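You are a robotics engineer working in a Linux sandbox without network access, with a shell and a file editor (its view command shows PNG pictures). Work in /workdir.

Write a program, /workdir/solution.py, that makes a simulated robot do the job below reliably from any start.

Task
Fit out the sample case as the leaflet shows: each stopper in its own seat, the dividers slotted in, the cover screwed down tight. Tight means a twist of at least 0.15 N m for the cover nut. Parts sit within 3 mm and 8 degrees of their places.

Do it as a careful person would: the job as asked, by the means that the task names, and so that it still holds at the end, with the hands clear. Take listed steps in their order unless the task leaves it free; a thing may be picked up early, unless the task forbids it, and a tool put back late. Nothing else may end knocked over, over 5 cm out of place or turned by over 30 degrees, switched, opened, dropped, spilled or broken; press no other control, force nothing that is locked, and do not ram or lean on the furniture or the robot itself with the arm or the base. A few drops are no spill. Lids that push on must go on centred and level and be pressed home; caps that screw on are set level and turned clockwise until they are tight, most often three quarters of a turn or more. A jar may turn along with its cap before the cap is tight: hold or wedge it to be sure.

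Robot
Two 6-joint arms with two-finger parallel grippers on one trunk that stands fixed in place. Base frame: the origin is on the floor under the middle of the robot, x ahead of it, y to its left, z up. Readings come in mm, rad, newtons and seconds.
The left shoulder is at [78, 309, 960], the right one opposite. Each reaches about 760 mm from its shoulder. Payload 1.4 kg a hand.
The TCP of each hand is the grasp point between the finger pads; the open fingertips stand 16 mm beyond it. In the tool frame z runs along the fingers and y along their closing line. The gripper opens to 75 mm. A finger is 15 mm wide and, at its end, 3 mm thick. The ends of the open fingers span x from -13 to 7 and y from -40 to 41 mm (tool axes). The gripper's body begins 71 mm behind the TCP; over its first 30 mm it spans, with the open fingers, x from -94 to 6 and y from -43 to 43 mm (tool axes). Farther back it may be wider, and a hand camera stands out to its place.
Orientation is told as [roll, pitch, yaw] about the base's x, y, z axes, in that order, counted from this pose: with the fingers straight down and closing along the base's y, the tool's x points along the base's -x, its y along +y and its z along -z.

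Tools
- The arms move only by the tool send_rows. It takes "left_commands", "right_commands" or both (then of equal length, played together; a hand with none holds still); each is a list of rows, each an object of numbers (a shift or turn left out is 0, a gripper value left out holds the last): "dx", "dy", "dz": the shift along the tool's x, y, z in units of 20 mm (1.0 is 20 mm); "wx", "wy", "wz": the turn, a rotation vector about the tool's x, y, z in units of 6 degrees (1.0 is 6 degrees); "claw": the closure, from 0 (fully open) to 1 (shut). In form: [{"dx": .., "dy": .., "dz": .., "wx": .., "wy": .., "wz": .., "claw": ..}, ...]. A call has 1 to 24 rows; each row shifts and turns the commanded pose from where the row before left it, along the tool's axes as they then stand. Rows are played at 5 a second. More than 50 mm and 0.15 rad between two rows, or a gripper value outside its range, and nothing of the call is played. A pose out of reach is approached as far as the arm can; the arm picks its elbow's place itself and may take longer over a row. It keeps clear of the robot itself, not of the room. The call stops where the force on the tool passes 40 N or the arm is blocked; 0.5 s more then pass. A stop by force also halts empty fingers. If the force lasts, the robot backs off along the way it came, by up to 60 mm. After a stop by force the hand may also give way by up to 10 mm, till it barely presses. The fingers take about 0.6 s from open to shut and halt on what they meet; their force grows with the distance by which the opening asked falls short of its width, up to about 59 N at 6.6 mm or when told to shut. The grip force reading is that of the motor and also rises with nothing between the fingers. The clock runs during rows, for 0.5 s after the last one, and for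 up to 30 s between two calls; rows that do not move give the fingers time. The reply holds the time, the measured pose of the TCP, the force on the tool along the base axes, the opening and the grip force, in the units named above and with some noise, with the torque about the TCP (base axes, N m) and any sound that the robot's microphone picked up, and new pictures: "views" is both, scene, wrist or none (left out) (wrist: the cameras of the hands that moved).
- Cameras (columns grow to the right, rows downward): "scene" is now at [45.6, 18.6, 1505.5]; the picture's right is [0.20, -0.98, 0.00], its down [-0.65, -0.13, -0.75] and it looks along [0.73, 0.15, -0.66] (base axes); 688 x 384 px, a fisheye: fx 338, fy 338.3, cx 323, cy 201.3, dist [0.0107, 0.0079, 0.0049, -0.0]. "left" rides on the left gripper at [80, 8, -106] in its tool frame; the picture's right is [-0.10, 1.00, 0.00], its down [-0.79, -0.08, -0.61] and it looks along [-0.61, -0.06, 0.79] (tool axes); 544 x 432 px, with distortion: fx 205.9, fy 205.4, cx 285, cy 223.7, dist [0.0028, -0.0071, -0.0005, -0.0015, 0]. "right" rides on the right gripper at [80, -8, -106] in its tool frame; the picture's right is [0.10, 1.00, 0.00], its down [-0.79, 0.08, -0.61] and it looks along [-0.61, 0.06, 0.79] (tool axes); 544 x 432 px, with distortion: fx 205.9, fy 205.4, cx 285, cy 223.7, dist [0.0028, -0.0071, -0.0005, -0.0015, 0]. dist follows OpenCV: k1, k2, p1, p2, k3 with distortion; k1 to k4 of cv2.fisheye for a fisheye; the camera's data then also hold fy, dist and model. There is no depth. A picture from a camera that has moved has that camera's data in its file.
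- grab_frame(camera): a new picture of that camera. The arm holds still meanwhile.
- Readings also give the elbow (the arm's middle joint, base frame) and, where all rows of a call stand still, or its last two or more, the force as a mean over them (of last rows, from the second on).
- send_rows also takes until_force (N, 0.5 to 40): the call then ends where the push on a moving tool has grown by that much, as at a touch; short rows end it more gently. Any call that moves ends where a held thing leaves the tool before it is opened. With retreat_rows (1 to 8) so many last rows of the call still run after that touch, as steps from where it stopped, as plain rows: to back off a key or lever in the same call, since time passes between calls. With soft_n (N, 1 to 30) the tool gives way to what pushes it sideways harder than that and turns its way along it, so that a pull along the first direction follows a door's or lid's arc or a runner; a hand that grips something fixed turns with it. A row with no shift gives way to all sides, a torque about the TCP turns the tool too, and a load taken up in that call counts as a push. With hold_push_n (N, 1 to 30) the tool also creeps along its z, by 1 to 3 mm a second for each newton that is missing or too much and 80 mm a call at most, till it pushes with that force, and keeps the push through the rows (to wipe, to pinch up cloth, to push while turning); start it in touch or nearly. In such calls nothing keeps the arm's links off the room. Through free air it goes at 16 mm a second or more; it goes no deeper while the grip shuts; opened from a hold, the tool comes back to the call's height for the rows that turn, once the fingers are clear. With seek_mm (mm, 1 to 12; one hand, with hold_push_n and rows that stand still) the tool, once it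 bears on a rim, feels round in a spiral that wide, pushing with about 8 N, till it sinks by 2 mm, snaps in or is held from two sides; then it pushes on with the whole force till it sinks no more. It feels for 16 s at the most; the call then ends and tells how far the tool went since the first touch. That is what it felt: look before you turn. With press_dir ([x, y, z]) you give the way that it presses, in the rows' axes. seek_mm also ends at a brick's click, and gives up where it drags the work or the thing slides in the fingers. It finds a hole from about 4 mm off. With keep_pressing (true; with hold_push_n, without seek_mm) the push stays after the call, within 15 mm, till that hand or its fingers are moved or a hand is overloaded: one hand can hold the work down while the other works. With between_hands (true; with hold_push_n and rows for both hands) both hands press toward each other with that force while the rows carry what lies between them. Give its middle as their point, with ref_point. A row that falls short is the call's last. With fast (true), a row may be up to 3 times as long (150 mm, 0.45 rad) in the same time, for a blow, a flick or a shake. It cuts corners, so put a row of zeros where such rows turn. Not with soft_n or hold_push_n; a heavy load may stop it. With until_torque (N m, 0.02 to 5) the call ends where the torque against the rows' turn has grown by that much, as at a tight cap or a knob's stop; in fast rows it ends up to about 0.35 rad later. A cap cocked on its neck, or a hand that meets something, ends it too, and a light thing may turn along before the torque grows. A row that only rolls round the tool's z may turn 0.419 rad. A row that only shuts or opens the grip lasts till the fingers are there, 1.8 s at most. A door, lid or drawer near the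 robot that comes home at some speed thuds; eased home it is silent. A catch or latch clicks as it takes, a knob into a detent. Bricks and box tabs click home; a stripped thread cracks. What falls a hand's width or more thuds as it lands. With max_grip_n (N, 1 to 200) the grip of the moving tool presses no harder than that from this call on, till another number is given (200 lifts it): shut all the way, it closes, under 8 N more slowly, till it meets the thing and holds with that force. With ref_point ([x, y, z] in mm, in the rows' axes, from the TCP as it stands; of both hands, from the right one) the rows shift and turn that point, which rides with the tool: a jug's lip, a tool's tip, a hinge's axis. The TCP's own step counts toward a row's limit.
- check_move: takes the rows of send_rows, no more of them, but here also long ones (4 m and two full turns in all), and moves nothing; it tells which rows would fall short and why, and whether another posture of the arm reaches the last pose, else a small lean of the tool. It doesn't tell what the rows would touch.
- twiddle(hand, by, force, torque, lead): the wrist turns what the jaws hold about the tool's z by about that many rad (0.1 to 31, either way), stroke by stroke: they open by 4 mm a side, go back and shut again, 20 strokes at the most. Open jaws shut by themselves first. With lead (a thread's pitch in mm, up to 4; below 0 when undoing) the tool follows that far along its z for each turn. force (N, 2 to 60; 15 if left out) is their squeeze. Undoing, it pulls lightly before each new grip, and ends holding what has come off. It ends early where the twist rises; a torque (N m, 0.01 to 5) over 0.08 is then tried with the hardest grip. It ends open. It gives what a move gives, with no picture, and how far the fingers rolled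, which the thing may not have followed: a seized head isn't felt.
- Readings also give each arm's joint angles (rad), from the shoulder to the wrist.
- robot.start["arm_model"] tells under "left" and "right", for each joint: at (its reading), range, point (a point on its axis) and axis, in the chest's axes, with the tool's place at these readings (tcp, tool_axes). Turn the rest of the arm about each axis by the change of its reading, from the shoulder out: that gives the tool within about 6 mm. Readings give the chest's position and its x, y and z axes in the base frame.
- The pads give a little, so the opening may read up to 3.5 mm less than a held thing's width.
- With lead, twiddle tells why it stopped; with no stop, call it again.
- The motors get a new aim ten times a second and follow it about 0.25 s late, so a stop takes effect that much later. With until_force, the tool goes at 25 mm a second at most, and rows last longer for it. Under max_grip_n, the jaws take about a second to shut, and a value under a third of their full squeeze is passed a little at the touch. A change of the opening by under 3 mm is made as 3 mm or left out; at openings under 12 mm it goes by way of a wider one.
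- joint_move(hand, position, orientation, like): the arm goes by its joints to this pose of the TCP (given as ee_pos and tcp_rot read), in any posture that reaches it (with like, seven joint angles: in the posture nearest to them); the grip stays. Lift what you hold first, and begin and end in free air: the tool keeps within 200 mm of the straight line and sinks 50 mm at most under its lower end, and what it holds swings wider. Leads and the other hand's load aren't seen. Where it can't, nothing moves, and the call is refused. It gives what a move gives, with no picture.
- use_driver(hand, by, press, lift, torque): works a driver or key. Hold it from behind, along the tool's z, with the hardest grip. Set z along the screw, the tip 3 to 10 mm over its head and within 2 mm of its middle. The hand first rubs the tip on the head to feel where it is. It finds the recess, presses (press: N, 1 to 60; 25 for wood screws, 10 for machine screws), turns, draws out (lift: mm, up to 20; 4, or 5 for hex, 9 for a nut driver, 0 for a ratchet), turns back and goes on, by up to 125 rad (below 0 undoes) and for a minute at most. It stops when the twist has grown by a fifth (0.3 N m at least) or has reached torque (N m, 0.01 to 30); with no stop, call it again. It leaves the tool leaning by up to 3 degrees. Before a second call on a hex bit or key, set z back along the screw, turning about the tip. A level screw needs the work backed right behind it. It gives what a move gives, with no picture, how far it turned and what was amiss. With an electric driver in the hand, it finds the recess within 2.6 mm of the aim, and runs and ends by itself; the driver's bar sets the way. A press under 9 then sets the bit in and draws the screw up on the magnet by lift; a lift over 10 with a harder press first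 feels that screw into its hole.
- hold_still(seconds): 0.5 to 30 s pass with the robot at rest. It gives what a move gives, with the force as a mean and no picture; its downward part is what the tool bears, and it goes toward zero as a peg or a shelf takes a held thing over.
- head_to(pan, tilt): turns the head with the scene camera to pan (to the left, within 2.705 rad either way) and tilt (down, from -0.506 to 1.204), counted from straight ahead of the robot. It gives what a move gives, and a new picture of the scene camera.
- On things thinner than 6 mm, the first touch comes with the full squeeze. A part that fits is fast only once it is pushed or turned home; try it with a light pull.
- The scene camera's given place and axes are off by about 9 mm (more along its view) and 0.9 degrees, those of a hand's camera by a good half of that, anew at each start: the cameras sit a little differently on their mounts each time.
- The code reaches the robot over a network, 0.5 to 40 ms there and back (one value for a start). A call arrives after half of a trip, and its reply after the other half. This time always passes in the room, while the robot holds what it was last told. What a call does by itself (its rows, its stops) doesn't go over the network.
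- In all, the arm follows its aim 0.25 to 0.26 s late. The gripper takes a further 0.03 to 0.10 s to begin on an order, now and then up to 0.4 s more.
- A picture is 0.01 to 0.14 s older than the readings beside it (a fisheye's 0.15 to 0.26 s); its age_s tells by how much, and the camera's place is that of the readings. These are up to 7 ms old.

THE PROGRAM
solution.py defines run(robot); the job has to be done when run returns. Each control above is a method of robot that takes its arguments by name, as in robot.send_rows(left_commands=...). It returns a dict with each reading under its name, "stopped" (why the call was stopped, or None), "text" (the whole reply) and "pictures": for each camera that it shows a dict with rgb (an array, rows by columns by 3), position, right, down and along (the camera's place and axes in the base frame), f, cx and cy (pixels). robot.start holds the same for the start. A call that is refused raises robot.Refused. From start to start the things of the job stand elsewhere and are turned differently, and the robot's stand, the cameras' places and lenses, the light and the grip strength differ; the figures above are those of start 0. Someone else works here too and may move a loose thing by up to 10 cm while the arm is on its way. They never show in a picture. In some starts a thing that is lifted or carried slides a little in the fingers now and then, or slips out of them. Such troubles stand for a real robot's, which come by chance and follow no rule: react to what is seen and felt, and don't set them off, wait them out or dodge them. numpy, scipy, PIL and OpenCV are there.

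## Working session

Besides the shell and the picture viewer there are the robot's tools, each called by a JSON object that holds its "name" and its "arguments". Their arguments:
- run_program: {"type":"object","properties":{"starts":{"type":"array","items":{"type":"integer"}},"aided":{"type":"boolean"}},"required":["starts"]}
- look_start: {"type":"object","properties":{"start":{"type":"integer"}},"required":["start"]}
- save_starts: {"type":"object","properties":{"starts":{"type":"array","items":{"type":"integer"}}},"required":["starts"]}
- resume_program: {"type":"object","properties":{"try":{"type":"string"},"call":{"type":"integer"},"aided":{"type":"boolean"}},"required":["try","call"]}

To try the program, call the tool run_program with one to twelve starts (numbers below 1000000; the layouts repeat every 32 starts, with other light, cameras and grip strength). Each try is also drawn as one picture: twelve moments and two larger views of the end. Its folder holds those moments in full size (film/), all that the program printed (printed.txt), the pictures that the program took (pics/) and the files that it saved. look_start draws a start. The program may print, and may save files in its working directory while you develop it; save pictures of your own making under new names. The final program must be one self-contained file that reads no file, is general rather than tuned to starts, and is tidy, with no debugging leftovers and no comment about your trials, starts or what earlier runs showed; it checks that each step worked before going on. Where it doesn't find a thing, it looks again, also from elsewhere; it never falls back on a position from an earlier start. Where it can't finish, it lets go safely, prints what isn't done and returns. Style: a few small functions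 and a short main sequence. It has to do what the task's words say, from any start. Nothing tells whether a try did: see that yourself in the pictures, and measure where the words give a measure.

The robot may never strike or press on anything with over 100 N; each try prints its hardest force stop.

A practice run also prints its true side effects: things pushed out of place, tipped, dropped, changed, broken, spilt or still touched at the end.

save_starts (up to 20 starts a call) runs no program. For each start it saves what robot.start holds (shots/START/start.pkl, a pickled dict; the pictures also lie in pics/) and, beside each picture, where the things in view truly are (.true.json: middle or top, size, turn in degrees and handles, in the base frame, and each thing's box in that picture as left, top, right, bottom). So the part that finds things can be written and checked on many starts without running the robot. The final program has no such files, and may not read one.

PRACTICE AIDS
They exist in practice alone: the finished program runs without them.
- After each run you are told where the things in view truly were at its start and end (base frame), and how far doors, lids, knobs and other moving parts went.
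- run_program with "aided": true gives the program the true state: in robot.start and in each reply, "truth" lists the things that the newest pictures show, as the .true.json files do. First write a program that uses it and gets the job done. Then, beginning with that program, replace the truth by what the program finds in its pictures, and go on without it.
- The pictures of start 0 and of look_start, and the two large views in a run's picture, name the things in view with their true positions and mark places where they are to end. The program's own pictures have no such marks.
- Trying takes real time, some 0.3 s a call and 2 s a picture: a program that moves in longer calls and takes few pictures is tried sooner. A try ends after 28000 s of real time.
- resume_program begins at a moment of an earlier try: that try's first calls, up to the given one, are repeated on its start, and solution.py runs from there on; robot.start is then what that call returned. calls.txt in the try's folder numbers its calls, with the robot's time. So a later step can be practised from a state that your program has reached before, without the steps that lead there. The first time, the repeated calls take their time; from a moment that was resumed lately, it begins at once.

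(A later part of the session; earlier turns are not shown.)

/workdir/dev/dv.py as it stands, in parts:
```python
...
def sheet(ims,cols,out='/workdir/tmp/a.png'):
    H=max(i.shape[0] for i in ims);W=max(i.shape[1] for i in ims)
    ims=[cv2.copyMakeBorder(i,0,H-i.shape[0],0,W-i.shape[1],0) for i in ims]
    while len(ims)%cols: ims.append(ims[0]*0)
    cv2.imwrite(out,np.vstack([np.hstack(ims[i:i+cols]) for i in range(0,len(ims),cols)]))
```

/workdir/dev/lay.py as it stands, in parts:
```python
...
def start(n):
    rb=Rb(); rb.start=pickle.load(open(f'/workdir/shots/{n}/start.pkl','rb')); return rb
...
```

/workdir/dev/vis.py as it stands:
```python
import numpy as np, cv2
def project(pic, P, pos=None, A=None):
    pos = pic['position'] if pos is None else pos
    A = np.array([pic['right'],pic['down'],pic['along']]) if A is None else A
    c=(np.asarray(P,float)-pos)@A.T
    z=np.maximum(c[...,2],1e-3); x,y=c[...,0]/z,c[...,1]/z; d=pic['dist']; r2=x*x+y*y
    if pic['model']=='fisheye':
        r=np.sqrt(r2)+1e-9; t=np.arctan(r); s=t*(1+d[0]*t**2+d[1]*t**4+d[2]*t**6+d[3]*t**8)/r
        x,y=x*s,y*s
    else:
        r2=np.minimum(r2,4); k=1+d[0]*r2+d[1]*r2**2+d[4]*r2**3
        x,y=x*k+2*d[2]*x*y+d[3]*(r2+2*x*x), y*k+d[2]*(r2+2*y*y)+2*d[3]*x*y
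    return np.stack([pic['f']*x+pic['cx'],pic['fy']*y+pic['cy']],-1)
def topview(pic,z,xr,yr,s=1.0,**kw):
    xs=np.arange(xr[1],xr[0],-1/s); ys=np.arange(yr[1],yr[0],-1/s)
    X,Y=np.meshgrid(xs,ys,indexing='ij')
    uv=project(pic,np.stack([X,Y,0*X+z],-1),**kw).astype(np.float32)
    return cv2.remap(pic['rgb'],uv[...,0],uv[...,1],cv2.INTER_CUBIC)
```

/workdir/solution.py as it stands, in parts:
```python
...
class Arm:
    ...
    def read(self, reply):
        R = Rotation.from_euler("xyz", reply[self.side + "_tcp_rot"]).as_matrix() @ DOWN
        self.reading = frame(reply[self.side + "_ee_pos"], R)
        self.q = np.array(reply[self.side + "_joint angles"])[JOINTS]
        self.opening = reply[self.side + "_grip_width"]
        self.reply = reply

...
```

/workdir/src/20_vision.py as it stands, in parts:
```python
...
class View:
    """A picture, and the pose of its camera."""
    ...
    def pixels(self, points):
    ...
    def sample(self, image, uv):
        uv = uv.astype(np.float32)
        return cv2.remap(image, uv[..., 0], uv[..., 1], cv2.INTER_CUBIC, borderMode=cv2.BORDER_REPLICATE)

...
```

```bash
cd /workdir; cat src/10_arm.py; cat src/20_vision.py
```

```text
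from itertools import accumulate, product

import cv2
import numpy as np
from scipy.ndimage import gaussian_filter1d, map_coordinates
from scipy.spatial import ConvexHull
from scipy.spatial.transform import Rotation

TABLE = 740.0
DOWN = np.diag([-1.0, 1.0, -1.0])
JOINTS = [0, 1, 3, 4, 5, 6]
LAG = np.array([4.5, 21, 14, 11, 9, 8]) / 1000     # how far a sliding joint trails its command
BIAS = np.array([0, -2, -2, -2, 0, 0]) / 1000


class Trouble(Exception):
    """A step that could not be done."""


def frame(p=(0, 0, 0), R=np.eye(3)):
    T = np.eye(4)
    T[:3, :3], T[:3, 3] = R, p
    return T


def turn(v):
    return cv2.Rodrigues(np.asarray(v, float))[0]


def angle(R):
    return Rotation.from_matrix(R[:3, :3]).as_rotvec()


def flat(x, y, z, yaw=0.0):
    return frame((x, y, z), turn((0, 0, np.radians(yaw))))


def heading(v):
    return np.degrees(np.arctan2(v[1], v[0]))


def put(T, points):
    return np.asarray(points, float) @ T[:3, :3].T + T[:3, 3]


def moved(T, shift):
    return frame(T[:3, 3] + shift, T[:3, :3])


def tool(p, azimuth, lean, roll=0.0):
    """The hand at p, its fingers leaning from straight down toward the azimuth."""
    R = turn((0, 0, np.radians(azimuth))) @ turn((0, -np.radians(lean), 0)) @ DOWN
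    return frame(p, R @ turn((0, 0, -np.radians(roll))))


def between(A, B, s):
    return frame(A[:3, 3] + s * (B[:3, 3] - A[:3, 3]), A[:3, :3] @ turn(s * angle(A[:3, :3].T @ B[:3, :3])))


inv = np.linalg.inv
norm = np.linalg.norm


# ---------------------------------------------------------------- the arms

UPPER, FORE, CROOK, WRIST, TOOL = 264.0, np.hypot(60, 245), np.arctan2(60, 245), 74.0, np.array([44, 0, 166.2])
LOW, HIGH = np.array([-2.5, -1.5, 0.45, -1.5, 0.07, -2.02]), np.array([2.5, 2.0, 3.0, 1.5, 3.07, 2.02])


class Linkage:
    """The geometry of one arm. The left one is the right one's mirror image."""

    def __init__(self, side):
        self.side, self.sign = side, 1 if side == "right" else -1
        self.base = np.array([60, -300 * self.sign, 960.0])

    def links(self, q):
        s = self.sign
        steps = [(self.base, (0, 0, s * q[0])), ((20, 0, 0), (0, q[1], 0)), ((0, 0, UPPER), (0, q[2], 0)),
                 ((-60, 0, 245), (0, q[3], 0)), ((0, 0, WRIST), (s * (q[4] - np.pi / 2), 0, 0)),
                 ((0, 0, 0), (0, 0, s * q[5])), (TOOL, (0, 0, 0))]
        return list(accumulate((frame(p, turn(v)) for p, v in steps), np.matmul))

    def fk(self, q):
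        return self.links(q)[-1]

    def jacobian(self, q, point=None):
        *links, tcp = self.links(q)
        axes = [T[:3, k] * s for T, k, s in zip(links, (2, 1, 1, 1, 0, 2), (self.sign, 1, 1, 1, self.sign, self.sign))]
        arms = (tcp[:3, 3] if point is None else point) - np.array(links)[:, :3, 3]
        return np.vstack([np.cross(axes, arms).T, np.transpose(axes)])

    def ik(self, T):
        """Joint angles for a pose; too far a pose gives an elbow angle below its limit."""
        x, y, z = T[:3, 3] - T[:3, :3] @ TOOL - self.base
        swing = np.arctan2(y, x)
        R = turn((0, 0, -swing)) @ T[:3, :3]
        pitch, wag, roll = np.arctan2(R[0, 2], R[2, 2]) % (2 * np.pi), -np.arcsin(R[1, 2]), np.arctan2(R[1, 0], R[1, 1])
        r, z = np.hypot(x, y) - 20 - WRIST * np.sin(pitch), z - WRIST * np.cos(pitch)
        bend = np.arccos(np.clip((r * r + z * z - UPPER ** 2 - FORE ** 2) / (2 * UPPER * FORE), -1, 1))
        lift = np.arctan2(r, z) - np.arctan2(FORE * np.sin(bend), UPPER + FORE * np.cos(bend))
        elbow = bend + CROOK
        return np.array([self.sign * swing, lift, elbow, pitch - lift - elbow, self.sign * wag + np.pi / 2, self.sign * roll])

    def slack(self, T):
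        """How far the joints stay from their limits at this pose, in rad."""
        q = self.ik(T)
        return min((q - LOW).min(), (HIGH - q).min())


# ---------------------------------------------------------------- seeing
# Things are unions of convex bodies. Their outlines are fitted to the colour edges of a picture.

COLOURS = dict(table=(196, 180, 142), wood=(105, 58, 38), felt=(28, 56, 38), slot=(35, 18, 12), brass=(170, 120, 35),
               board=(56, 55, 60), cork=(190, 135, 85), pale=(200, 160, 110), brown=(135, 80, 45),
               black=(26, 24, 24), ply=(195, 148, 88), steel=(105, 98, 92), hand=(62, 60, 60),
               glass=(180, 175, 150), other=(90, 80, 70))
NAMES = list(COLOURS)


def tone(rgb):
    """Brightness and two hues, in which shading counts for little."""
    return np.log(np.asarray(rgb, np.float32) + 10) @ np.float32([[0.12, 0.8, 0.3], [0.12, -0.8, 0.3], [0.12, 0, -0.6]])


TONES = tone([COLOURS[name] for name in NAMES])


class Body:
    def __init__(self, points, colour, trust=1.0):
        hull = ConvexHull(points)
        self.corners, self.colour, self.trust = hull.points[hull.vertices], NAMES.index(colour), trust
        self.middle = (self.corners.min(0) + self.corners.max(0)) / 2
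        self.radius = norm(self.corners - self.middle, axis=1).max()
        self.planes = np.unique(hull.equations.round(6), axis=0)
        pairs = [(i, j, np.delete(hull.simplices[i], k)) for i, row in enumerate(hull.neighbors)
                 for k, j in enumerate(row) if i < j and hull.equations[i, :3] @ hull.equations[j, :3] < 0.99999]
        self.faces = hull.equations[[(i, j) for i, j, _ in pairs]]
        self.edges = hull.points[[ends for _, _, ends in pairs]]

    def outline(self, eye):
        facing = self.faces[..., :3] @ eye + self.faces[..., 3] > 0
        return self.edges[facing[:, 0] != facing[:, 1]]

    def hit(self, eye, rays):
        """How far each ray goes before it meets the body."""
        far = np.full(len(rays), np.inf)
        to = self.middle - eye
        near = np.flatnonzero(to @ to - (rays @ to) ** 2 < self.radius ** 2)
        slope = rays[near] @ self.planes[:, :3].T + 1e-12
        cross = -(self.planes[:, :3] @ eye + self.planes[:, 3]) / slope
        enter, leave = np.where(slope < 0, cross, 0).max(1), np.where(slope > 0, cross, np.inf).min(1)
        far[near] = np.where(enter < leave, enter, np.inf)
        return far


class Thing:
    def __init__(self, name, bodies, pose=np.eye(4), **traits):
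        self.name, self.bodies, self.pose = name, bodies, pose
        self.seen = self.match = 0.0
        self.corners = np.vstack([body.corners for body in bodies])
        self.__dict__.update(traits)

    def at(self, pose):
        self.pose = pose
        return self

    def gap(self, points):
        """About how near the points come to the thing; below 0 if one is inside."""
        local = put(inv(self.pose), points)
        local = local[np.all((local > self.corners.min(0) - 30) & (local < self.corners.max(0) + 30), 1)]
        return min((local @ b.planes[:, :3].T + b.planes[:, 3]).max(1).min(initial=30) for b in self.bodies)

    place = property(lambda self: self.pose[:3, 3])
    yaw = property(lambda self: heading(self.pose[:3, 0]))


class View:
    """A picture, and the pose of its camera."""

    def __init__(self, picture, pose=None):
        self.data, self.rgb = picture, picture["rgb"].astype(np.float32)
        axes = np.transpose([picture[k] for k in ("right", "down", "along")])
        self.pose = frame(picture["position"], turn(angle(axes))) if pose is None else pose
        self.tones = cv2.GaussianBlur(tone(self.rgb), (0, 0), 0.7)

    def pixels(self, points):
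        c, (k1, k2, k3, k4, *_) = put(inv(self.pose), points), self.data["dist"]
        x, y = np.moveaxis(c[..., :2] / np.maximum(c[..., 2:], 1.0), -1, 0)
        r2 = np.clip(x * x + y * y, 1e-12, 5)
        if self.data["model"] == "fisheye":
            t = np.arctan(np.sqrt(r2))
            k = t * (1 + k1 * t ** 2 + k2 * t ** 4 + k3 * t ** 6 + k4 * t ** 8) / np.sqrt(r2)
            x, y = x * k, y * k
        else:
            k = 1 + k1 * r2 + k2 * r2 ** 2
            x, y = x * k + 2 * k3 * x * y + k4 * (r2 + 2 * x * x), y * k + k3 * (r2 + 2 * y * y) + 2 * k4 * x * y
        return np.stack([self.data["f"] * x + self.data["cx"], self.data["fy"] * y + self.data["cy"]], -1)

    def sample(self, image, uv):
        uv = uv.astype(np.float32)
        return cv2.remap(image, uv[..., 0], uv[..., 1], cv2.INTER_CUBIC, borderMode=cv2.BORDER_REPLICATE)

    def cast(self, things, points):
        """For the ray to each point: the number of the first body met, and its distance."""
        rays = points - self.pose[:3, 3]
        rays /= norm(rays, axis=1)[:, None]
        far = np.array([body.hit(put(inv(t.pose), self.pose[:3, 3]), rays @ t.pose[:3, :3])
                        for t in things for body in t.bodies])
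        return np.where(np.isfinite(far.min(0)), far.argmin(0), -1), far.min(0)

    def outlines(self, things, wanted, gap=3.0):
        """Points on the visible outlines of the wanted things, with what is expected at either side."""
        eye, f, found = self.pose[:3, 3], self.data["f"], []
        bodies = [(t, body) for t in things for body in t.bodies]
        for number, (thing, body) in enumerate(bodies):
            if thing in wanted and body.trust:
                ends = put(thing.pose, body.outline(put(inv(thing.pose), eye)))
                rays = (ends - eye) / norm(ends - eye, axis=2)[..., None]
                length = np.r_[0, np.cumsum(norm(rays[:, 1] - rays[:, 0], axis=1))] * f
                at = np.arange(gap / 2, length[-1], gap)
                edge = np.searchsorted(length, at) - 1
                share = ((at - length[edge]) / np.diff(length)[edge])[:, None]
                points = ends[edge, 0] * (1 - share) + ends[edge, 1] * share
                out = np.cross(points - eye, ends[edge, 1] - ends[edge, 0])
                out *= (np.sign(out @ (eye - put(thing.pose, body.middle))) / norm(out, axis=1))[:, None]
                found.append(np.c_[points, out, np.full(len(at), number)])
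        found = np.vstack(found)
        uv, size = self.pixels(found[:, :3]), np.array(self.rgb.shape[1::-1])
        found = found[np.all((uv > 4) & (uv < size - 5), 1) & (put(inv(self.pose), found[:, :3])[:, 2] > 20)]
        points, out, number = found[:, :3], found[:, 3:6], found[:, 6].astype(int)
        far = norm(points - eye, axis=1)
        nudge = out * (far / f)[:, None]
        first, depth = self.cast(things, np.vstack([points + k * nudge for k in (-0.2, -1.2, 0.4, 1.8)]))
        first, depth = first.reshape(4, -1), depth.reshape(4, -1)
        colours = np.array([body.colour for _, body in bodies] + [NAMES.index("other")])[first]
        good = (first[0] == number) & (colours[1] == colours[0]) & (colours[2] == colours[3]) \
            & (colours[2] != colours[0]) & (depth[2:].min(0) > far - 0.04 * far)
        owners = np.array([wanted.index(t) if t in wanted else -1 for t, _ in bodies])
        trust = np.array([body.trust for _, body in bodies])
        return points[good], out[good], owners[number[good]], trust[number[good]], colours[0, good], colours[2, good]

    def edges(self, points, out, inside, outside, reach):
        """How like the expected edge the picture is, at each whole pixel across the outline."""
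        uv = self.pixels(points)
        along = self.pixels(points + np.cross(out, points - self.pose[:3, 3]) * 0.002) - uv
        normal = along[:, ::-1] * [1, -1] / norm(along, axis=1)[:, None]
        normal *= np.sign(((self.pixels(points + 0.3 * out) - uv) * normal).sum(1))[:, None]
        line = uv[:, None] + normal[:, None] * np.arange(-reach - 1, reach + 2)[:, None]
        tones = self.sample(self.tones, line)
        change, wanted = tones[:, 2:] - tones[:, :-2], TONES[outside] - TONES[inside]
        size = norm(wanted, axis=1)[:, None]
        rise = np.maximum(np.einsum("nlc,nc->nl", change, wanted / size), 0)
        rise *= rise / (norm(change, axis=2) + 1e-3)
        peak = rise / (np.maximum(rise, np.maximum(np.roll(rise, 1, 1), np.roll(rise, -1, 1))) + 1e-6)
        return uv, normal, np.tanh((rise / (0.3 * size + 0.02)) ** 2) * peak ** 3

    def sharpen(self, uv, normal, offset):
        """The edge near each offset, to a fraction of a pixel."""
        steps = np.arange(-2.5, 2.6, 0.5)
        rgb = self.sample(self.rgb, uv[:, None] + normal[:, None] * (offset[:, None] + steps)[..., None])
        slope = np.einsum("nlc,nc->nl", rgb[:, 2:] - rgb[:, :-2], rgb[:, -2] - rgb[:, 1])
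        weight = np.maximum(slope - 0.5 * slope.max(1)[:, None], 0) + 1e-6
        return offset + weight @ steps[1:-1] / weight.sum(1)


def twist(v):
    return frame(v[:3], turn(v[3:]))


def spread(mm, degrees):
    return np.r_[np.broadcast_to(mm, 3), np.radians(np.broadcast_to(degrees, 3))]


def on_table(mm, degrees):
    return spread((mm, mm, 0), (0, 0, degrees))


def fit(view, things, loose, wanted=None, sway=None):
    """Moves the loose things ({thing: spread}) and, with sway (pivot, spread, things that ride along),
    the camera, until the outlines of the wanted things lie on the picture's edges."""
    wanted = list(wanted or loose)
    pivot, swing, riders = sway or (np.eye(4), np.zeros(6), [])
    scale = np.concatenate([swing] + list(loose.values()))
    free = np.flatnonzero(scale)
    camera, starts = view.pose, {t: t.pose for t in list(loose) + riders}

    def apply(x):
        v = np.zeros(len(scale))
        v[free] = x * scale[free]
        shift = pivot @ twist(v[:6]) @ inv(pivot)
        view.pose = shift @ camera
        for thing, start in starts.items():
            thing.pose = shift @ start if thing in riders else start
        for thing, own in zip(loose, v[6:].reshape(-1, 6)):
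            thing.pose = thing.pose @ twist(own)

    def slopes(points, out, owner, uv, normal):
        pull = out * (((view.pixels(points + 0.1 * out) - uv) * normal).sum(1) / 0.1)[:, None]
        movers = [(pivot, -1.0 * np.array([t not in riders for t in wanted]))]
        movers += [(thing.pose, np.array([t is thing for t in wanted])) for thing in loose]
        parts = [np.c_[pull @ T[:3, :3], np.cross(points - T[:3, 3], pull) @ T[:3, :3]] * follows[owner, None]
                 for T, follows in movers]
        return (np.hstack(parts) * scale)[:, free]

    x, rng = np.zeros(len(free)), np.random.default_rng(0)
    for stage in range(4):
        points, out, owner, trust, inside, outside = view.outlines(things, wanted, 3.0 if stage else 4.0)
        if len(points) < 6:
            apply(0 * x)
            for thing in wanted:
                thing.seen = thing.match = 0.0
            return
        uv, normal, _ = view.edges(points, out, inside, outside, 0)
        J = slopes(points, out, owner, uv, normal)
        doubt = max(np.percentile(norm(J, axis=1), 80) / (1, 3.5, 99, 99)[stage], 1.0)
        reach = int(min(2.5 * doubt + 3, 60))
        score = view.edges(points, out, inside, outside, reach)[2]
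        if stage < 2:
            x = x + search(score * trust[:, None], J, x, doubt, 1 / (1, 3.5)[stage], rng)
        else:
            close = score * np.exp(-(np.arange(-reach, reach + 1) / 2.5) ** 2)
            offset, weight = view.sharpen(uv, normal, close.argmax(1) - reach), close.max(1) * trust
            step = np.zeros(len(x))
            for width in (2.0, 1.2, 0.8, 0.6, 0.6):
                w = weight / (1 + ((offset - J @ step) / width) ** 2) ** 2
                info = (J.T * w) @ J + np.eye(len(x))
                step = np.linalg.solve(info, (J.T * w) @ offset - x)
            x = x + step
        apply(x)
    hits = (close.max(1) > 0.25) & (np.abs(offset - J @ step) < 1.2)
    for k, thing in enumerate(wanted):
        thing.seen = trust[owner == k].sum()
        thing.match = (trust * hits)[owner == k].sum() / (thing.seen + 3)


def search(score, J, x, doubt, width, rng):
    """The step that puts most outline points on edges: tries many, then narrows down around the best."""
    reach, rows = score.shape[1] // 2, np.arange(len(score))
    best = np.zeros((1, len(x)))
    for blur in np.geomspace(max(doubt / 3, 0.8), 0.8, 6):
        soft = np.tanh(gaussian_filter1d(score, blur, axis=1, mode="constant") * blur * 2)
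        soft[:, [0, -1]] = 0
        if len(best) == 1:
            tries = rng.normal(size=(1500, len(x))) * 1.2 * width
        else:
            shape = np.linalg.cholesky(inv(J.T @ J / len(J) / blur ** 2 * len(x) / 2 + np.eye(len(x)) * 4 / width ** 2))
            tries = np.repeat(best, 50, 0) + rng.normal(size=(50 * len(best), len(x))) @ shape.T
        tries = np.vstack([best, tries])
        at = np.clip(np.rint(tries @ J.T).astype(int) + reach, 0, 2 * reach)
        worth = soft[rows, at].sum(1) - (0.5 + 0.002 * len(rows)) * ((x + tries) ** 2).sum(1)
        best = tries[np.argsort(-worth)[:12]]
    return best[0]
```

```bash
cd /workdir; cat src/30_models.py; cat dev/old_arm.py | sed -n 90,260p
```

```text
# ---------------------------------------------------------------- what the things are like (mm)
# A thing's origin is the middle of its foot. The case's x is its short axis; a divider's x is its normal.

FLOOR, WALL, STUD_TOP, BOARD, SHEET = 8.9, 46.4, 60.3, 8.0, 3.0
STUDS = [(x, y) for y in (158, -158) for x in (55, -55)]
SLOTS = (90, 30, -30, -90)
RACK_PLACES = (-54, -18, 18, 54)


def block(xs, ys, zs, colour, bevel=0.2, trust=1.0):
    corners = np.array([(x, y, z) for x in xs for y in ys for z in zs], float)
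    inward = -np.sign(corners - corners.mean(0)) * bevel
    return Body(np.vstack([corners + inward * keep for keep in 1 - np.eye(3)]), colour, trust)


def drum(foot, top, zs, colour, pose=np.eye(4), trust=1.0, bevel=0.9, sides=24):
    """A cylinder or cone about z, from its diameters."""
    profile = [(foot / 2 - bevel, zs[0]), (foot / 2, zs[0] + bevel), (top / 2, zs[1] - bevel), (top / 2 - bevel, zs[1])]
    around = np.arange(sides) * 2 * np.pi / sides
    return Body(put(pose, [(r * np.cos(a), r * np.sin(a), z) for r, z in profile for a in around]), colour, trust)


def make_case():
    bodies = [block((-78, 78), (-166, 166), (0, FLOOR - 0.1), "wood", 1.1),
              block((-68, 68), (-148, 148), (2, FLOOR), "felt", 0.01, 0)]
    for s in (-1, 1):
        bodies += [block((s * 72, s * 78), (-166, 166), (FLOOR - 2, WALL), "wood", 0.6),
                   block((-78, 78), (s * 152, s * 166), (FLOOR - 2, WALL), "wood", 0.6),
                   block((s * 68, s * 73), (-152, 152), (FLOOR - 0.3, WALL), "wood"),
                   block((-72, 72), (s * 148, s * 153), (FLOOR - 0.3, WALL), "wood")]
    bodies += [drum(4.8, 4.8, (WALL - 1, STUD_TOP), "brass", flat(x, y, 0), 0.5, sides=12) for x, y in STUDS]
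    return Thing("case", bodies)


def lying_cork(name, length, width, colour, home, seat):
    axis = frame((0, 0, width / 2), turn((0, np.pi / 2, 0)))
    return Thing(name, [drum(width, width, (-length / 2, length / 2), colour, axis)], width=width, lying=True,
                 home=flat(-36, home, BOARD), seat=flat(-35, seat, FLOOR))


def upright_stopper(name, foot, top, height, home, seat, head=0, colour="cork"):
    bodies = [drum(foot, foot, (0, head), colour), drum(top, top, (head - 1, height), "pale")] if head else \
        [drum(foot, top, (0, height), colour)]
    return Thing(name, bodies, width=top, lying=False, home=flat(36, home, BOARD), seat=flat(35, seat, FLOOR))


def make_stoppers():
    """In the leaflet's order: the lying corks, then the upright stoppers."""
    return [lying_cork("long wine cork", 53.8, 25, "pale", -51, 120),
            lying_cork("natural wine cork", 44.8, 24, "cork", 102, 60),
            lying_cork("fat sparkling cork", 47.8, 30, "cork", -102, 0),
            lying_cork("dark granule cork", 43.6, 23, "brown", 51, -60),
            lying_cork("short wine cork", 32.8, 22, "cork", 0, -120),
            upright_stopper("plastic-top stopper", 28.5, 19.5, 31.5, 0, 120, 12.2, "black"),
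            upright_stopper("wood-top stopper", 33.6, 19.5, 33.7, -102, 60, 14.4, "wood"),
            upright_stopper("jar bung", 40, 35.7, 25.4, 102, 0),
            upright_stopper("metal-top stopper", 30.5, 19.5, 32.6, 51, -60, 13.4, "brass"),
            upright_stopper("tapered flask cork", 22, 18.3, 33.1, -51, -120)]


def make_rack(name, half, clip, places):
    clips = [block((x + s * 2.5, x + s * 8.3), (y - 8, y + 8), (BOARD - 1, 19.7), "black", 0.7)
             for x in places for s in (-1, 1) for y in (-clip, clip)]
    return Thing(name, [block((-half[0], half[0]), (-half[1], half[1]), (0, BOARD), "steel", 0.7)] + clips)


def make_long_divider():
    ends = [-151.5] + [y + s * 2.4 for y in SLOTS[::-1] for s in (-1, 1)] + [151.5]
    bodies = [block((-2, 2), ys, (0, 37), "ply") for ys in zip(ends[::2], ends[1::2])]
    return Thing("long divider", bodies + [block((-2, 2), (-151.5, 151.5), (0, 18.5), "ply")],
                 width=4, half=151.5, home=flat(0, 0, BOARD), seat=flat(0, 0, FLOOR))


def make_short_divider(place):
    bodies = [block((-2, 2), (s * 2.4, s * 71.5), (0, 37), "ply") for s in (-1, 1)]
    return Thing("short divider", bodies + [block((-2, 2), (-71.5, 71.5), (18.5, 37), "ply")],
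                 width=4, half=71.5, home=flat(place, 0, BOARD))


def make_cover():
    return Thing("cover", [block((-8, 8), (-30, 30), (SHEET, 25.1), "wood", 3),
                           block((-78, 78), (-166.2, 166.2), (0, SHEET), "glass")], width=16, seat=flat(0, 0, WALL))


def make_nut():
    return Thing("cover nut", [drum(25.3, 25.3, (2.8, 11), "brass", bevel=0.7), drum(14, 14, (0, 4), "brass", trust=0),
                               drum(6.6, 6.6, (10, 11.02), "slot", trust=0.5, bevel=0.01, sides=12)], width=25.3)


FINGER = [(16, -5.2, 0, 2.8), (2.5, -18.9, 0.3, 5.2), (-10.2, -28, 0.6, 7.5), (-45, -65, 4, 21.8), (-62, -80, 3, 27)]


def make_hand(opening):
    """FINGER gives sections along the tool's z: the far edge's x, and the y of the inner and the outer face."""
    bodies = [Body([(x, s * (y + opening / 2), z) for z, far, *ys in FINGER[a:b] for x in (5.5, far) for y in ys], "hand", trust)
              for s in (-1, 1) for a, b, trust in ((0, 3, 1), (2, 4, 1), (3, 5, 0))]
    return Thing("hand", bodies + [block((-94, 9), (-62, 62), (-120, -57), "hand", trust=0)])


def hand_points(opening):
    """Points all over the fingers, the palm and the camera's housing."""
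    zs = np.r_[16:-20:-3, -20:-63:-7]
    far, inner, outer = (np.interp(-zs, [-row[0] for row in FINGER], [row[k] for row in FINGER]) for k in (1, 2, 3))
    points = [np.c_[5.5 + (far - 5.5) * share, s * (y + opening / 2), zs]
              for share in (0, 0.33, 0.67, 1) for y in (inner, outer) for s in (-1, 1)]
    palm = [(x, y, z) for x in (-94, -40, 9) for y in (-55, 0, 55) for z in (-62, -100)]
    return np.vstack(points + [palm, np.array(list(np.ndindex(2, 2, 2))) * [34, 54, 34] + [68, -27, -130]])
            if norm(miss) < 0.02:
                break
            J[3:] *= 200
            step = np.linalg.solve(J.T @ J + 25 * np.eye(6), J.T @ miss)
            q = np.clip(q + step * min(1, 0.4 / np.abs(step).max()), self.low, self.high)
        return q, norm(miss)

    low = property(lambda s: np.maximum(s.range[:, 0] + 0.04, [-9, -9, 0.42, -9, -9, -9]))
    high = property(lambda s: s.range[:, 1] - 0.04)

    def read(self, reply):
        R = Rotation.from_euler("xyz", reply[self.side + "_tcp_rot"]).as_matrix() @ DOWN
        self.reading = frame(reply[self.side + "_ee_pos"], R)
        self.q = np.array(reply[self.side + "_joint angles"])[JOINTS]
        self.opening = reply[self.side + "_grip_width"]
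        self.reply = reply

    def sync(self):
        """Makes the commanded pose known by commanding the present one outright."""
        rpy = Rotation.from_matrix(self.reading[:3, :3] @ DOWN).as_euler("xyz")
        self.aim = self.reading
        self.read(self.robot.joint_move(hand=self.side, position=self.aim[:3, 3].tolist(), orientation=rpy.tolist()))

    def play(self, commands, claw=None, **options):
        """Plays joint commands, one a row."""
        rows = []
        for q in commands:
            start, goal = self.aim, self.fk(q)[0]
            whole = inv(start) @ goal
            n = int(max(norm(whole[:3, 3]) / 48, norm(angle(whole)) / 0.14)) + 1
            for k in range(n):
                pose = between(start, goal, (k + 1) / n)
                step, self.aim = inv(self.aim) @ pose, pose
                values = np.r_[step[:3, 3] / 20, np.degrees(angle(step)) / 6].tolist()
                rows.append(dict(zip(("dx", "dy", "dz", "wx", "wy", "wz"), values)))
        if claw is not None:
            rows[0]["claw"] = float(claw)
        for k in range(0, len(rows), 24):
            self.read(self.robot.send_rows(**{self.side + "_commands": rows[k:k + 24]}, **options))
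            if self.reply["stopped"]:
                print("stopped:", self.reply["stopped"])
                self.sync()
                return False
        return True

    def follow(self, path, **options):
        """Follows a path of joint angles, commanding ahead by what friction holds back."""
        path = np.array(path)
        way = np.clip(np.diff(np.vstack([self.q, path]), axis=0) / 0.004, -1, 1)
        commands = list(path + BIAS + way * LAG)
        return self.play(commands + commands[-1:], **options)

    def glide(self, *goals, step=30.0, **options):
        start, path = self.reading, [self.q]
        for goal in goals:
            whole = inv(start) @ goal
            n = int(max(norm(whole[:3, 3]), 280 * norm(angle(whole))) / step) + 1
            for k in range(n):
                q, miss = self.ik(between(start, goal, (k + 1) / n), path[-1])
                path.append(q)
            if miss > 1: print("miss", miss, goal[:3, 3])
            start = goal
        return self.follow(path[1:], **options)
```

```bash
cd /workdir; cat dev/dv.py dev/lay.py dev/cal.py; cat dev/e7.py | head -120
```

```text
import glob,pickle,sys,time
import numpy as np
np.set_printoptions(suppress=True,precision=2,linewidth=200)
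for f in ('10_arm','20_vision','30_models'): exec(compile(open(f'/workdir/src/{f}.py').read(),f,'exec'))
def draw(view,things,wanted,k=2,box=None,gamma=0.8,flip=True):
    im=cv2.resize((255*(view.rgb[:,:,::-1]/255)**gamma).astype(np.uint8),None,fx=k,fy=k,interpolation=cv2.INTER_CUBIC)
    P=view.outlines(things,wanted,3.0)[0]
    for u in view.pixels(P): cv2.circle(im,tuple(np.int32((u+.5)*k*16-8)),int(14),(255,255,0),-1,cv2.LINE_AA,4)
    if box: im=im[int(box[1]*k):int(box[3]*k),int(box[0]*k):int(box[2]*k)]
    return im[::-1,::-1].copy() if flip else im
def sheet(ims,cols,out='/workdir/tmp/a.png'):
    H=max(i.shape[0] for i in ims);W=max(i.shape[1] for i in ims)
    ims=[cv2.copyMakeBorder(i,0,H-i.shape[0],0,W-i.shape[1],0) for i in ims]
    while len(ims)%cols: ims.append(ims[0]*0)
    cv2.imwrite(out,np.vstack([np.hstack(ims[i:i+cols]) for i in range(0,len(ims),cols)]))
exec(open('/workdir/dev/dv.py').read())
import json
class Rb: pass
def start(n):
    rb=Rb(); rb.start=pickle.load(open(f'/workdir/shots/{n}/start.pkl','rb')); return rb
def layout(n):
    tr={}
    for f in glob.glob(f'/workdir/shots/{n}/**/*.true.json',recursive=True):
        d=json.load(open(f)); d=d if isinstance(d,list) else d.get('things',d)
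        for t in d: tr.setdefault(t['name'],{})[tuple(t['centre'])]=t
    one=lambda k:list(tr[k].values())[0]
    P=lambda k:flat(*one(k)['centre'][:2],740,one(k)['yaw']+90)
    c=(np.array(one('plastic-top stopper')['centre'])+one('short wine cork')['centre'])/2
    sd=np.array(sorted(tr['short divider']))
    yaw=one('short divider')['yaw']+90; r=sd[0]+54*np.array([np.cos(np.radians(yaw)),np.sin(np.radians(yaw)),0])
    return dict(case=P('sample case'),long=P('long divider'),tray=flat(c[0],c[1],740,one('jar bung')['yaw']+90),short=flat(r[0],r[1],740,yaw),n=len(sd))
LAY=[layout(n) for n in range(32)]
if __name__=='__main__':
    for n,L in enumerate(LAY): print(n,' '.join('%s(%4.0f,%4.0f,%3.0f)'%(k,*L[k][:2,3],heading(L[k][:,0])) for k in ('case','long','tray','short')),L['n'])
exec(open('/workdir/dev/ba.py').read())
from scipy.optimize import least_squares
def fingers(w):
    rows=[(16,(5.5,-5.2),(0,2.8)),(2.5,(5.5,-18.9),(.3,5.2)),(-10.2,(5.5,-28),(.56,7.5)),(-45,(5.5,-65),(4,21.8)),(-62,(6,-80),(3,27))]
    P=lambda side,rows,trust: Body([(x, side * (y+w/2), z) for z, xs, ys in rows for x in xs for y in ys], "hand",trust)
    return [P(s,rows[a:b],t) for s in (-1,1) for a,b,t in ((0,3,1),(2,4,1),(3,5,0))]+[block((-94, 9), (-62, 62), (-120, -57), "hand", 0.1,trust=0)]
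class Rb: pass
def dataset():
    try: return pickle.load(open('/workdir/tmp/cal.pkl','rb'))
    except FileNotFoundError: pass
    C=pickle.load(open('tmp/casecams.pkl','rb')); out={}
    FAR=Thing('bg',[block((-3000,3000),(-3000,3000),(700,740),'table',trust=0)])
    for run in ('010_start0','010_start4'):
        S=pickle.load(open(f'runs/{run}/shots.pkl','rb')); rb=Rb(); rb.start=pickle.load(open(f'shots/{run.split("start")[1]}/start.pkl','rb'))
        arms={s:Arm(rb,s) for s in ('right','left')}; eye={}
        for s in S[1:]: s['q']=arms[s['side']].ik(s['T'],s['q'])[0]
        for side in arms:
            E=[]
            for s in S:
                if s['side']==side and s['w']>5:
                    v=View(s['pic']); h=Thing('h',fingers(s['w']),s['T']); fit(v,[FAR,h],{h:spread(6,0.4)}); e=inv(h.pose)@v.pose
                    if h.match>0.5: E.append(np.r_[e[:3,3],angle(e)])
            E=np.array(E); print(run,side,len(E),np.median(E,0),E.std(0)*[1,1,1,57,57,57]); eye[side]=twist(np.median(E,0))
        D=[(S[i],inv(cp)@cam) for r,i,cam,cp in C if r==run]; cp=[cp for r,i,cam,cp in C if r==run][0]
        def tool_of(x,s):
            y=x[3:15] if s['side']=='right' else x[15:]
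            return arms[s['side']].fk(s['q']+y[:6]*0.025)[0]@twist(y[6:]*spread(1.5,0.4))
        def res(x):
            out=[]
            for s,c in D:
                P=tool_of(x,s); Pt=cp@flat(x[0]*10,x[1]*10,0,x[2]*2)@c@inv(eye[s['side']])
                out.append(np.r_[Pt[:3,3]-P[:3,3],angle(Pt@inv(P))*250])
            return np.r_[np.ravel(out),x]
        r=least_squares(res,np.zeros(27),loss='cauchy',f_scale=2); x=r.x; print(x[:3],x[3:9]*25,x[9:15]*spread(1.5,0.4*57),x[15:21]*25,x[21:]*spread(1.5,0.4*57),np.median(np.abs(r.fun[:-27].reshape(-1,6)),0)*1.48)
        for s in S[1:]: s['tool']=tool_of(x,s); s['cam']=s['tool']@eye[s['side']]
        out[run]=S
    pickle.dump(out,open('/workdir/tmp/cal.pkl','wb')); return out
DS=dataset()
import pickle
np.set_printoptions(suppress=True,precision=1,linewidth=200)
def run(robot):
    A={s:Arm(robot,s) for s in ('left','right')}
    for a in A.values(): a.sync()
    out=[]
    def shot(a,tag):
        r=robot.grab_frame(camera=a.side); out.append(dict(tag=tag,side=a.side,pic=r['pictures'][a.side],q=a.q,T=a.reading,w=a.opening,truth=r.get('truth')))
    def go(a,p,lean,roll=0,az=None,tag=None,claw=None):
        if az is None: az=heading(np.array(p)-a.points[0])
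        T=tool(p,az,lean,roll)
        q,m=a.ik(T,a.q)
        if m>1: print('unreachable',p,lean,roll,m); return
        n=int(np.abs(q-a.q).max()/0.1)+2
        a.follow(np.linspace(a.q,q,n+1)[1:],claw=claw); a.glide(T)
        print(a.side,p,a.reading[:3,3]-p,np.degrees(angle(a.reading@inv(T))))
        if tag: shot(a,tag)
    L,R=A['left'],A['right']
    go(L,[380,420,950],10); go(R,[380,-420,950],10)
    r=robot.head_to(pan=0,tilt=0.9); r=robot.grab_frame(camera='scene'); out.append(dict(tag='scene',side='scene',pic=r['pictures']['scene'],truth=r.get('truth')))
    tr={t['name']:np.array(t['centre']) for t in r['truth']}
    c=tr['sample case']-[582,12,770]
    for a,s in ((R,-1),(L,1)):
        go(a,[480,s*420,860],10)
        for claw in (0,.25,.5,.75,1):
            a.play([a.q]*5,claw=claw); shot(a,'claw')
        go(a,[480,s*300,900],10,claw=0)
        for p,lean,roll,az in (([540,s*150,900],25,0,None),([580,s*100,850],32,0,None),([570,s*20,840],32,0,None),([620,s*140,835],35,0,None),([550,s*80,835],30,0,0),
              ([560,s*130,850],15,-s*90,None),([575,s*110,830],22,-s*100,None),([560,s*50,835],22,-s*100,None),([540,s*-10,835],25,-s*60,None),([550,s*-20,840],28,s*60,None),
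              ([560,s*50,835],22,s*100,None),([590,s*140,835],20,s*100,None),([530,s*130,835],12,s*50,None),([500,s*100,835],15,0,None),([530,s*180,830],30,0,-s*60),([560,s*180,840],40,0,-s*70)):
            go(a,np.array(p)+c,lean,roll,az,'case')
        go(a,[460,s*60,860],10); go(a,[450,s*80,810],5,tag='nut'); go(a,[440,s*80,810],0,s*70,tag='nut'); go(a,[430,s*60,800],25,tag='nut')
        go(a,[480,s*300,900],10)
        if s<0:
            b=tr['plastic-top stopper']*[1,1,0]
            for p,lean,roll in (([-10,0,860],12,0),([-40,60,825],10,0),([-40,-60,825],10,0),([0,0,830],30,0),([-70,80,815],30,0),([-70,-70,815],30,0),([-30,0,830],5,90),([-30,0,830],5,-90),([20,70,825],22,0),([20,-70,825],22,0)):
                go(a,b+p,lean,roll,tag='tray')
            for p,lean,roll in (([640,-320,840],40,0),([660,-320,830],35,90),([660,-320,830],35,-90),([620,-300,830],35,45),([680,-200,850],45,90),([680,-120,850],48,100),([670,-100,860],50,50)):
                go(a,p,lean,roll,tag='rack')
        else:
            for p,lean,roll in (([560,320,880],22,0),([560,320,800],22,0),([480,300,800],5,0),([560,320,810],10,90),([560,320,810],10,-90),([640,320,810],38,0)):
                go(a,p,lean,roll,tag='cover')
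            go(a,[560,300,880],22)
            for p,lean,roll in (([680,120,860],48,-100),): go(a,p,lean,roll,tag='rack')
        go(a,[480,s*400,920],10)
    pickle.dump(out,open('shots.pkl','wb'))
```

View /workdir/start0/pics/000_scene.png

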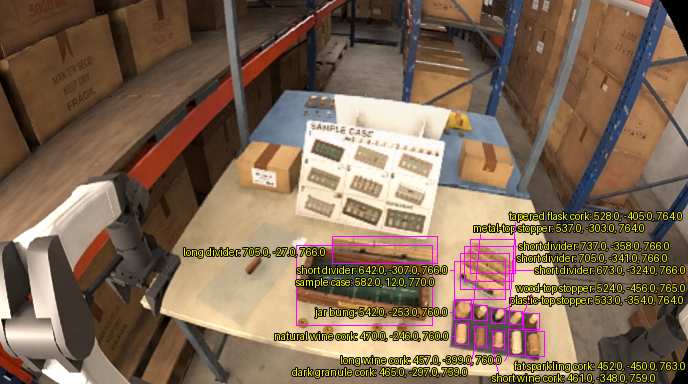

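```bash
cd /workdir; python dev/lay.py; cat tmp/r1.py | head -60; cat tmp/tv.py | head -40
```

```text
0 case( 582,  12,  0) long( 705, -27,  2) tray( 497,-351, -5) short( 690,-332,-28) 4
1 case( 584, -11, -7) long( 739,   5,  2) tray( 492,-368, 10) short( 702,-297, 24) 4
2 case( 587, -11,  6) long( 730, -31, 11) tray( 526,-377, -3) short( 705,-332,  7) 4
3 case( 594,  18,  1) long( 746, -13,  6) tray( 508,-341, -9) short( 704,-324, 34) 4
4 case( 562,  15, -1) long( 753, -19, -9) tray( 490,-320, 11) short( 701,-316, 15) 4
5 case( 601,  17,  2) long( 740,  25, -8) tray( 520,-310, -4) short( 715,-282, 33) 4
6 case( 585,   3,  0) long( 722, -48, -5) tray( 508,-371, -1) short( 681,-300,-12) 4
7 case( 566,  14, -3) long( 723,  39, -6) tray( 520,-370, -9) short( 760,-318, 18) 4
8 case( 569,  -4, -5) long( 743,  31, -9) tray( 492,-332, -1) short( 711,-319, 13) 4
9 case( 577,   6, -5) long( 728,  42, -7) tray( 522,-335,  2) short( 697,-359, -5) 4
10 case( 586,   7,  5) long( 737,  11, -1) tray( 489,-322,  1) short( 708,-284, 21) 4
11 case( 597, -14, -2) long( 740,  32,  2) tray( 503,-331, -4) short( 687,-333,-26) 4
12 case( 579,   3,  6) long( 725,   5, -2) tray( 493,-339, -4) short( 718,-334,-16) 4
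13 case( 584,  -2, 10) long( 738, -28, -2) tray( 498,-349, 14) short( 740,-301,-24) 4
14 case( 602, -10, -3) long( 743,  12,  4) tray( 527,-374,  0) short( 701,-286, 26) 4
15 case( 594,  14, -5) long( 731,  50, -5) tray( 478,-344,  1) short( 688,-313,-28) 4
16 case( 578,   9, -7) long( 734, -48, -6) tray( 513,-348, -6) short( 728,-341,-33) 4
17 case( 609,  -7, -1) long( 732,  43, -7) tray( 508,-377, -5) short( 714,-319, 26) 4
18 case( 569,   4,  0) long( 683,   7,  0) tray( 493,-324, -3) short( 722,-321, 19) 4
19 case( 577,   6,  1) long( 755, -12, -3) tray( 480,-342,  2) short( 702,-349,-13) 4
20 case( 595, -10,  6) long( 725,   0,  0) tray( 511,-330, -4) short( 705,-293,  6) 4
21 case( 597,   3,  2) long( 732, -20, -6) tray( 492,-318, -3) short( 672,-266,  8) 4
22 case( 583,  -5, -7) long( 750, -28,-10) tray( 498,-332,-10) short( 693,-292,-15) 4
23 case( 567,   3, -2) long( 726, -68,  9) tray( 525,-339, 20) short( 743,-332, 36) 4
24 case( 578,   6, -2) long( 725,  38, -5) tray( 506,-338, -4) short( 717,-303, -8) 4
25 case( 594,  -5,  6) long( 748,   0, -4) tray( 488,-368, -8) short( 710,-263, 10) 4
26 case( 603,   9,  1) long( 748, -54,-10) tray( 508,-363,  0) short( 722,-320, -6) 4
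27 case( 587,   6, -3) long( 721, -41, 10) tray( 476,-322,  4) short( 730,-287,  2) 4
28 case( 578,  -8,  7) long( 749,  30,  8) tray( 481,-335,  0) short( 686,-344,-16) 4
29 case( 587, -11,  0) long( 750, -16,  5) tray( 490,-354,  6) short( 698,-293,  0) 4
30 case( 582,   1, -5) long( 709,  10,  0) tray( 488,-336,  6) short( 678,-269, 15) 4
31 case( 573,  -2,  1) long( 702,-105, -7) tray( 533,-314,  2) short( 715,-355,  9) 4
__name__='x'
exec(open('dev/lay.py').read())
R,L=Linkage('right'),Linkage('left')
q=np.array([.3,.8,1.2,.5,1.2,.7]); print(R.ik(R.fk(q)),L.ik(L.fk(q)))
def square(P,u,lean,sgn):
    """tip at u along the plate, leaning toward sgn*y"""
    T=P@tool((0,u,24),90*sgn,lean); return T@frame((0,0,-16))
def minlean(arm,P,u,sgn,sl=0.03):
    for lean in range(0,61,2):
        T=square(P,u,lean,sgn)
        if min(arm.slack(T),arm.slack(moved(T,(0,0,16))))>sl: return lean
    return 99
for n,Y in enumerate(LAY):
    S=Y['short']; out=[]
    # short: rotate by a (sign s) about the centre and pull by d toward the arm
    for d in (0,40):
      for which,pl in (('first',[-54]),('all',[-54,54])):
        best=None
        for a in range(0,100,2):
            for s in (-1,1):
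                v=R.base[:2]-S[:2,3]; P=moved(S,np.r_[v/norm(v)*d,0])@flat(0,0,0,s*a)
                if max(minlean(R,P@flat(x,0,8),s*52,-s) for x in pl)<=46: best=s*a;break
            if best is not None: break
        out.append(best)
    Lg=Y['long']; o2=[]
    for d in (0,40):
      for u in (135,100,60):
        best=None
        for a in range(0,70,2):
            for arm,s in ((R,-1),(L,1)):
                v=arm.base[:2]-Lg[:2,3]; P=moved(Lg,np.r_[v/norm(v)*d,0])@flat(0,0,8,s*a)
                if minlean(arm,P,s*u,-s)<=46: best=s*a;break
            if best is not None: break
        o2.append(best)
    print(n,S[:2,3].round(),round(heading(S[:,0])),out,'  long',Lg[:2,3],round(heading(Lg[:,0])),o2)
import sys; sys.path.insert(0,'dev')
from vis import *; import pickle
ims=[]
for s in [0,2,3,4,5,7,8,13,14,17,19,20,23,25,26,31]:
    d=pickle.load(open(f'shots/{s}/start.pkl','rb'))
    k=0.42
    im=topview(d['pictures']['scene'],745,(330,900),(-600,600),k)[:,:,::-1].copy()
    for x in range(400,900,100): cv2.line(im,(0,int((900-x)*k)),(im.shape[1],int((900-x)*k)),(255,255,0),1)
    cv2.putText(im,str(s),(3,14),0,0.5,(0,255,255),1)
    ims.append(im)
cv2.imwrite('tmp/a.png',np.vstack([np.hstack(ims[i:i+4]) for i in range(0,16,4)]))
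```

```bash
cd /workdir; cat > tmp/tv2.py <<'E'
__name__='x'
exec(open('dev/lay.py').read())
ims=[]
for s in [1,3,4,7,17,19,23,25,28]:
    v=View(start(s).start['pictures']['scene']); k=0.55
    xs=900-np.arange(int(570*k))/k; ys=600-np.arange(int(1200*k))/k
    G=np.stack([*np.meshgrid(xs,ys,indexing='ij'),np.full((len(xs),len(ys)),741.)],-1)
    im=v.sample(v.rgb,v.pixels(G)).clip(0,255).astype(np.uint8)[:,:,::-1].copy()
    for x in range(400,900,100): cv2.line(im,(0,int((900-x)*k)),(im.shape[1],int((900-x)*k)),(255,255,0),1)
    cv2.putText(im,str(s),(3,14),0,0.5,(0,255,255),1); ims.append(im)
sheet(ims,3)
E
python tmp/tv2.py
```

```text
(no output)
```

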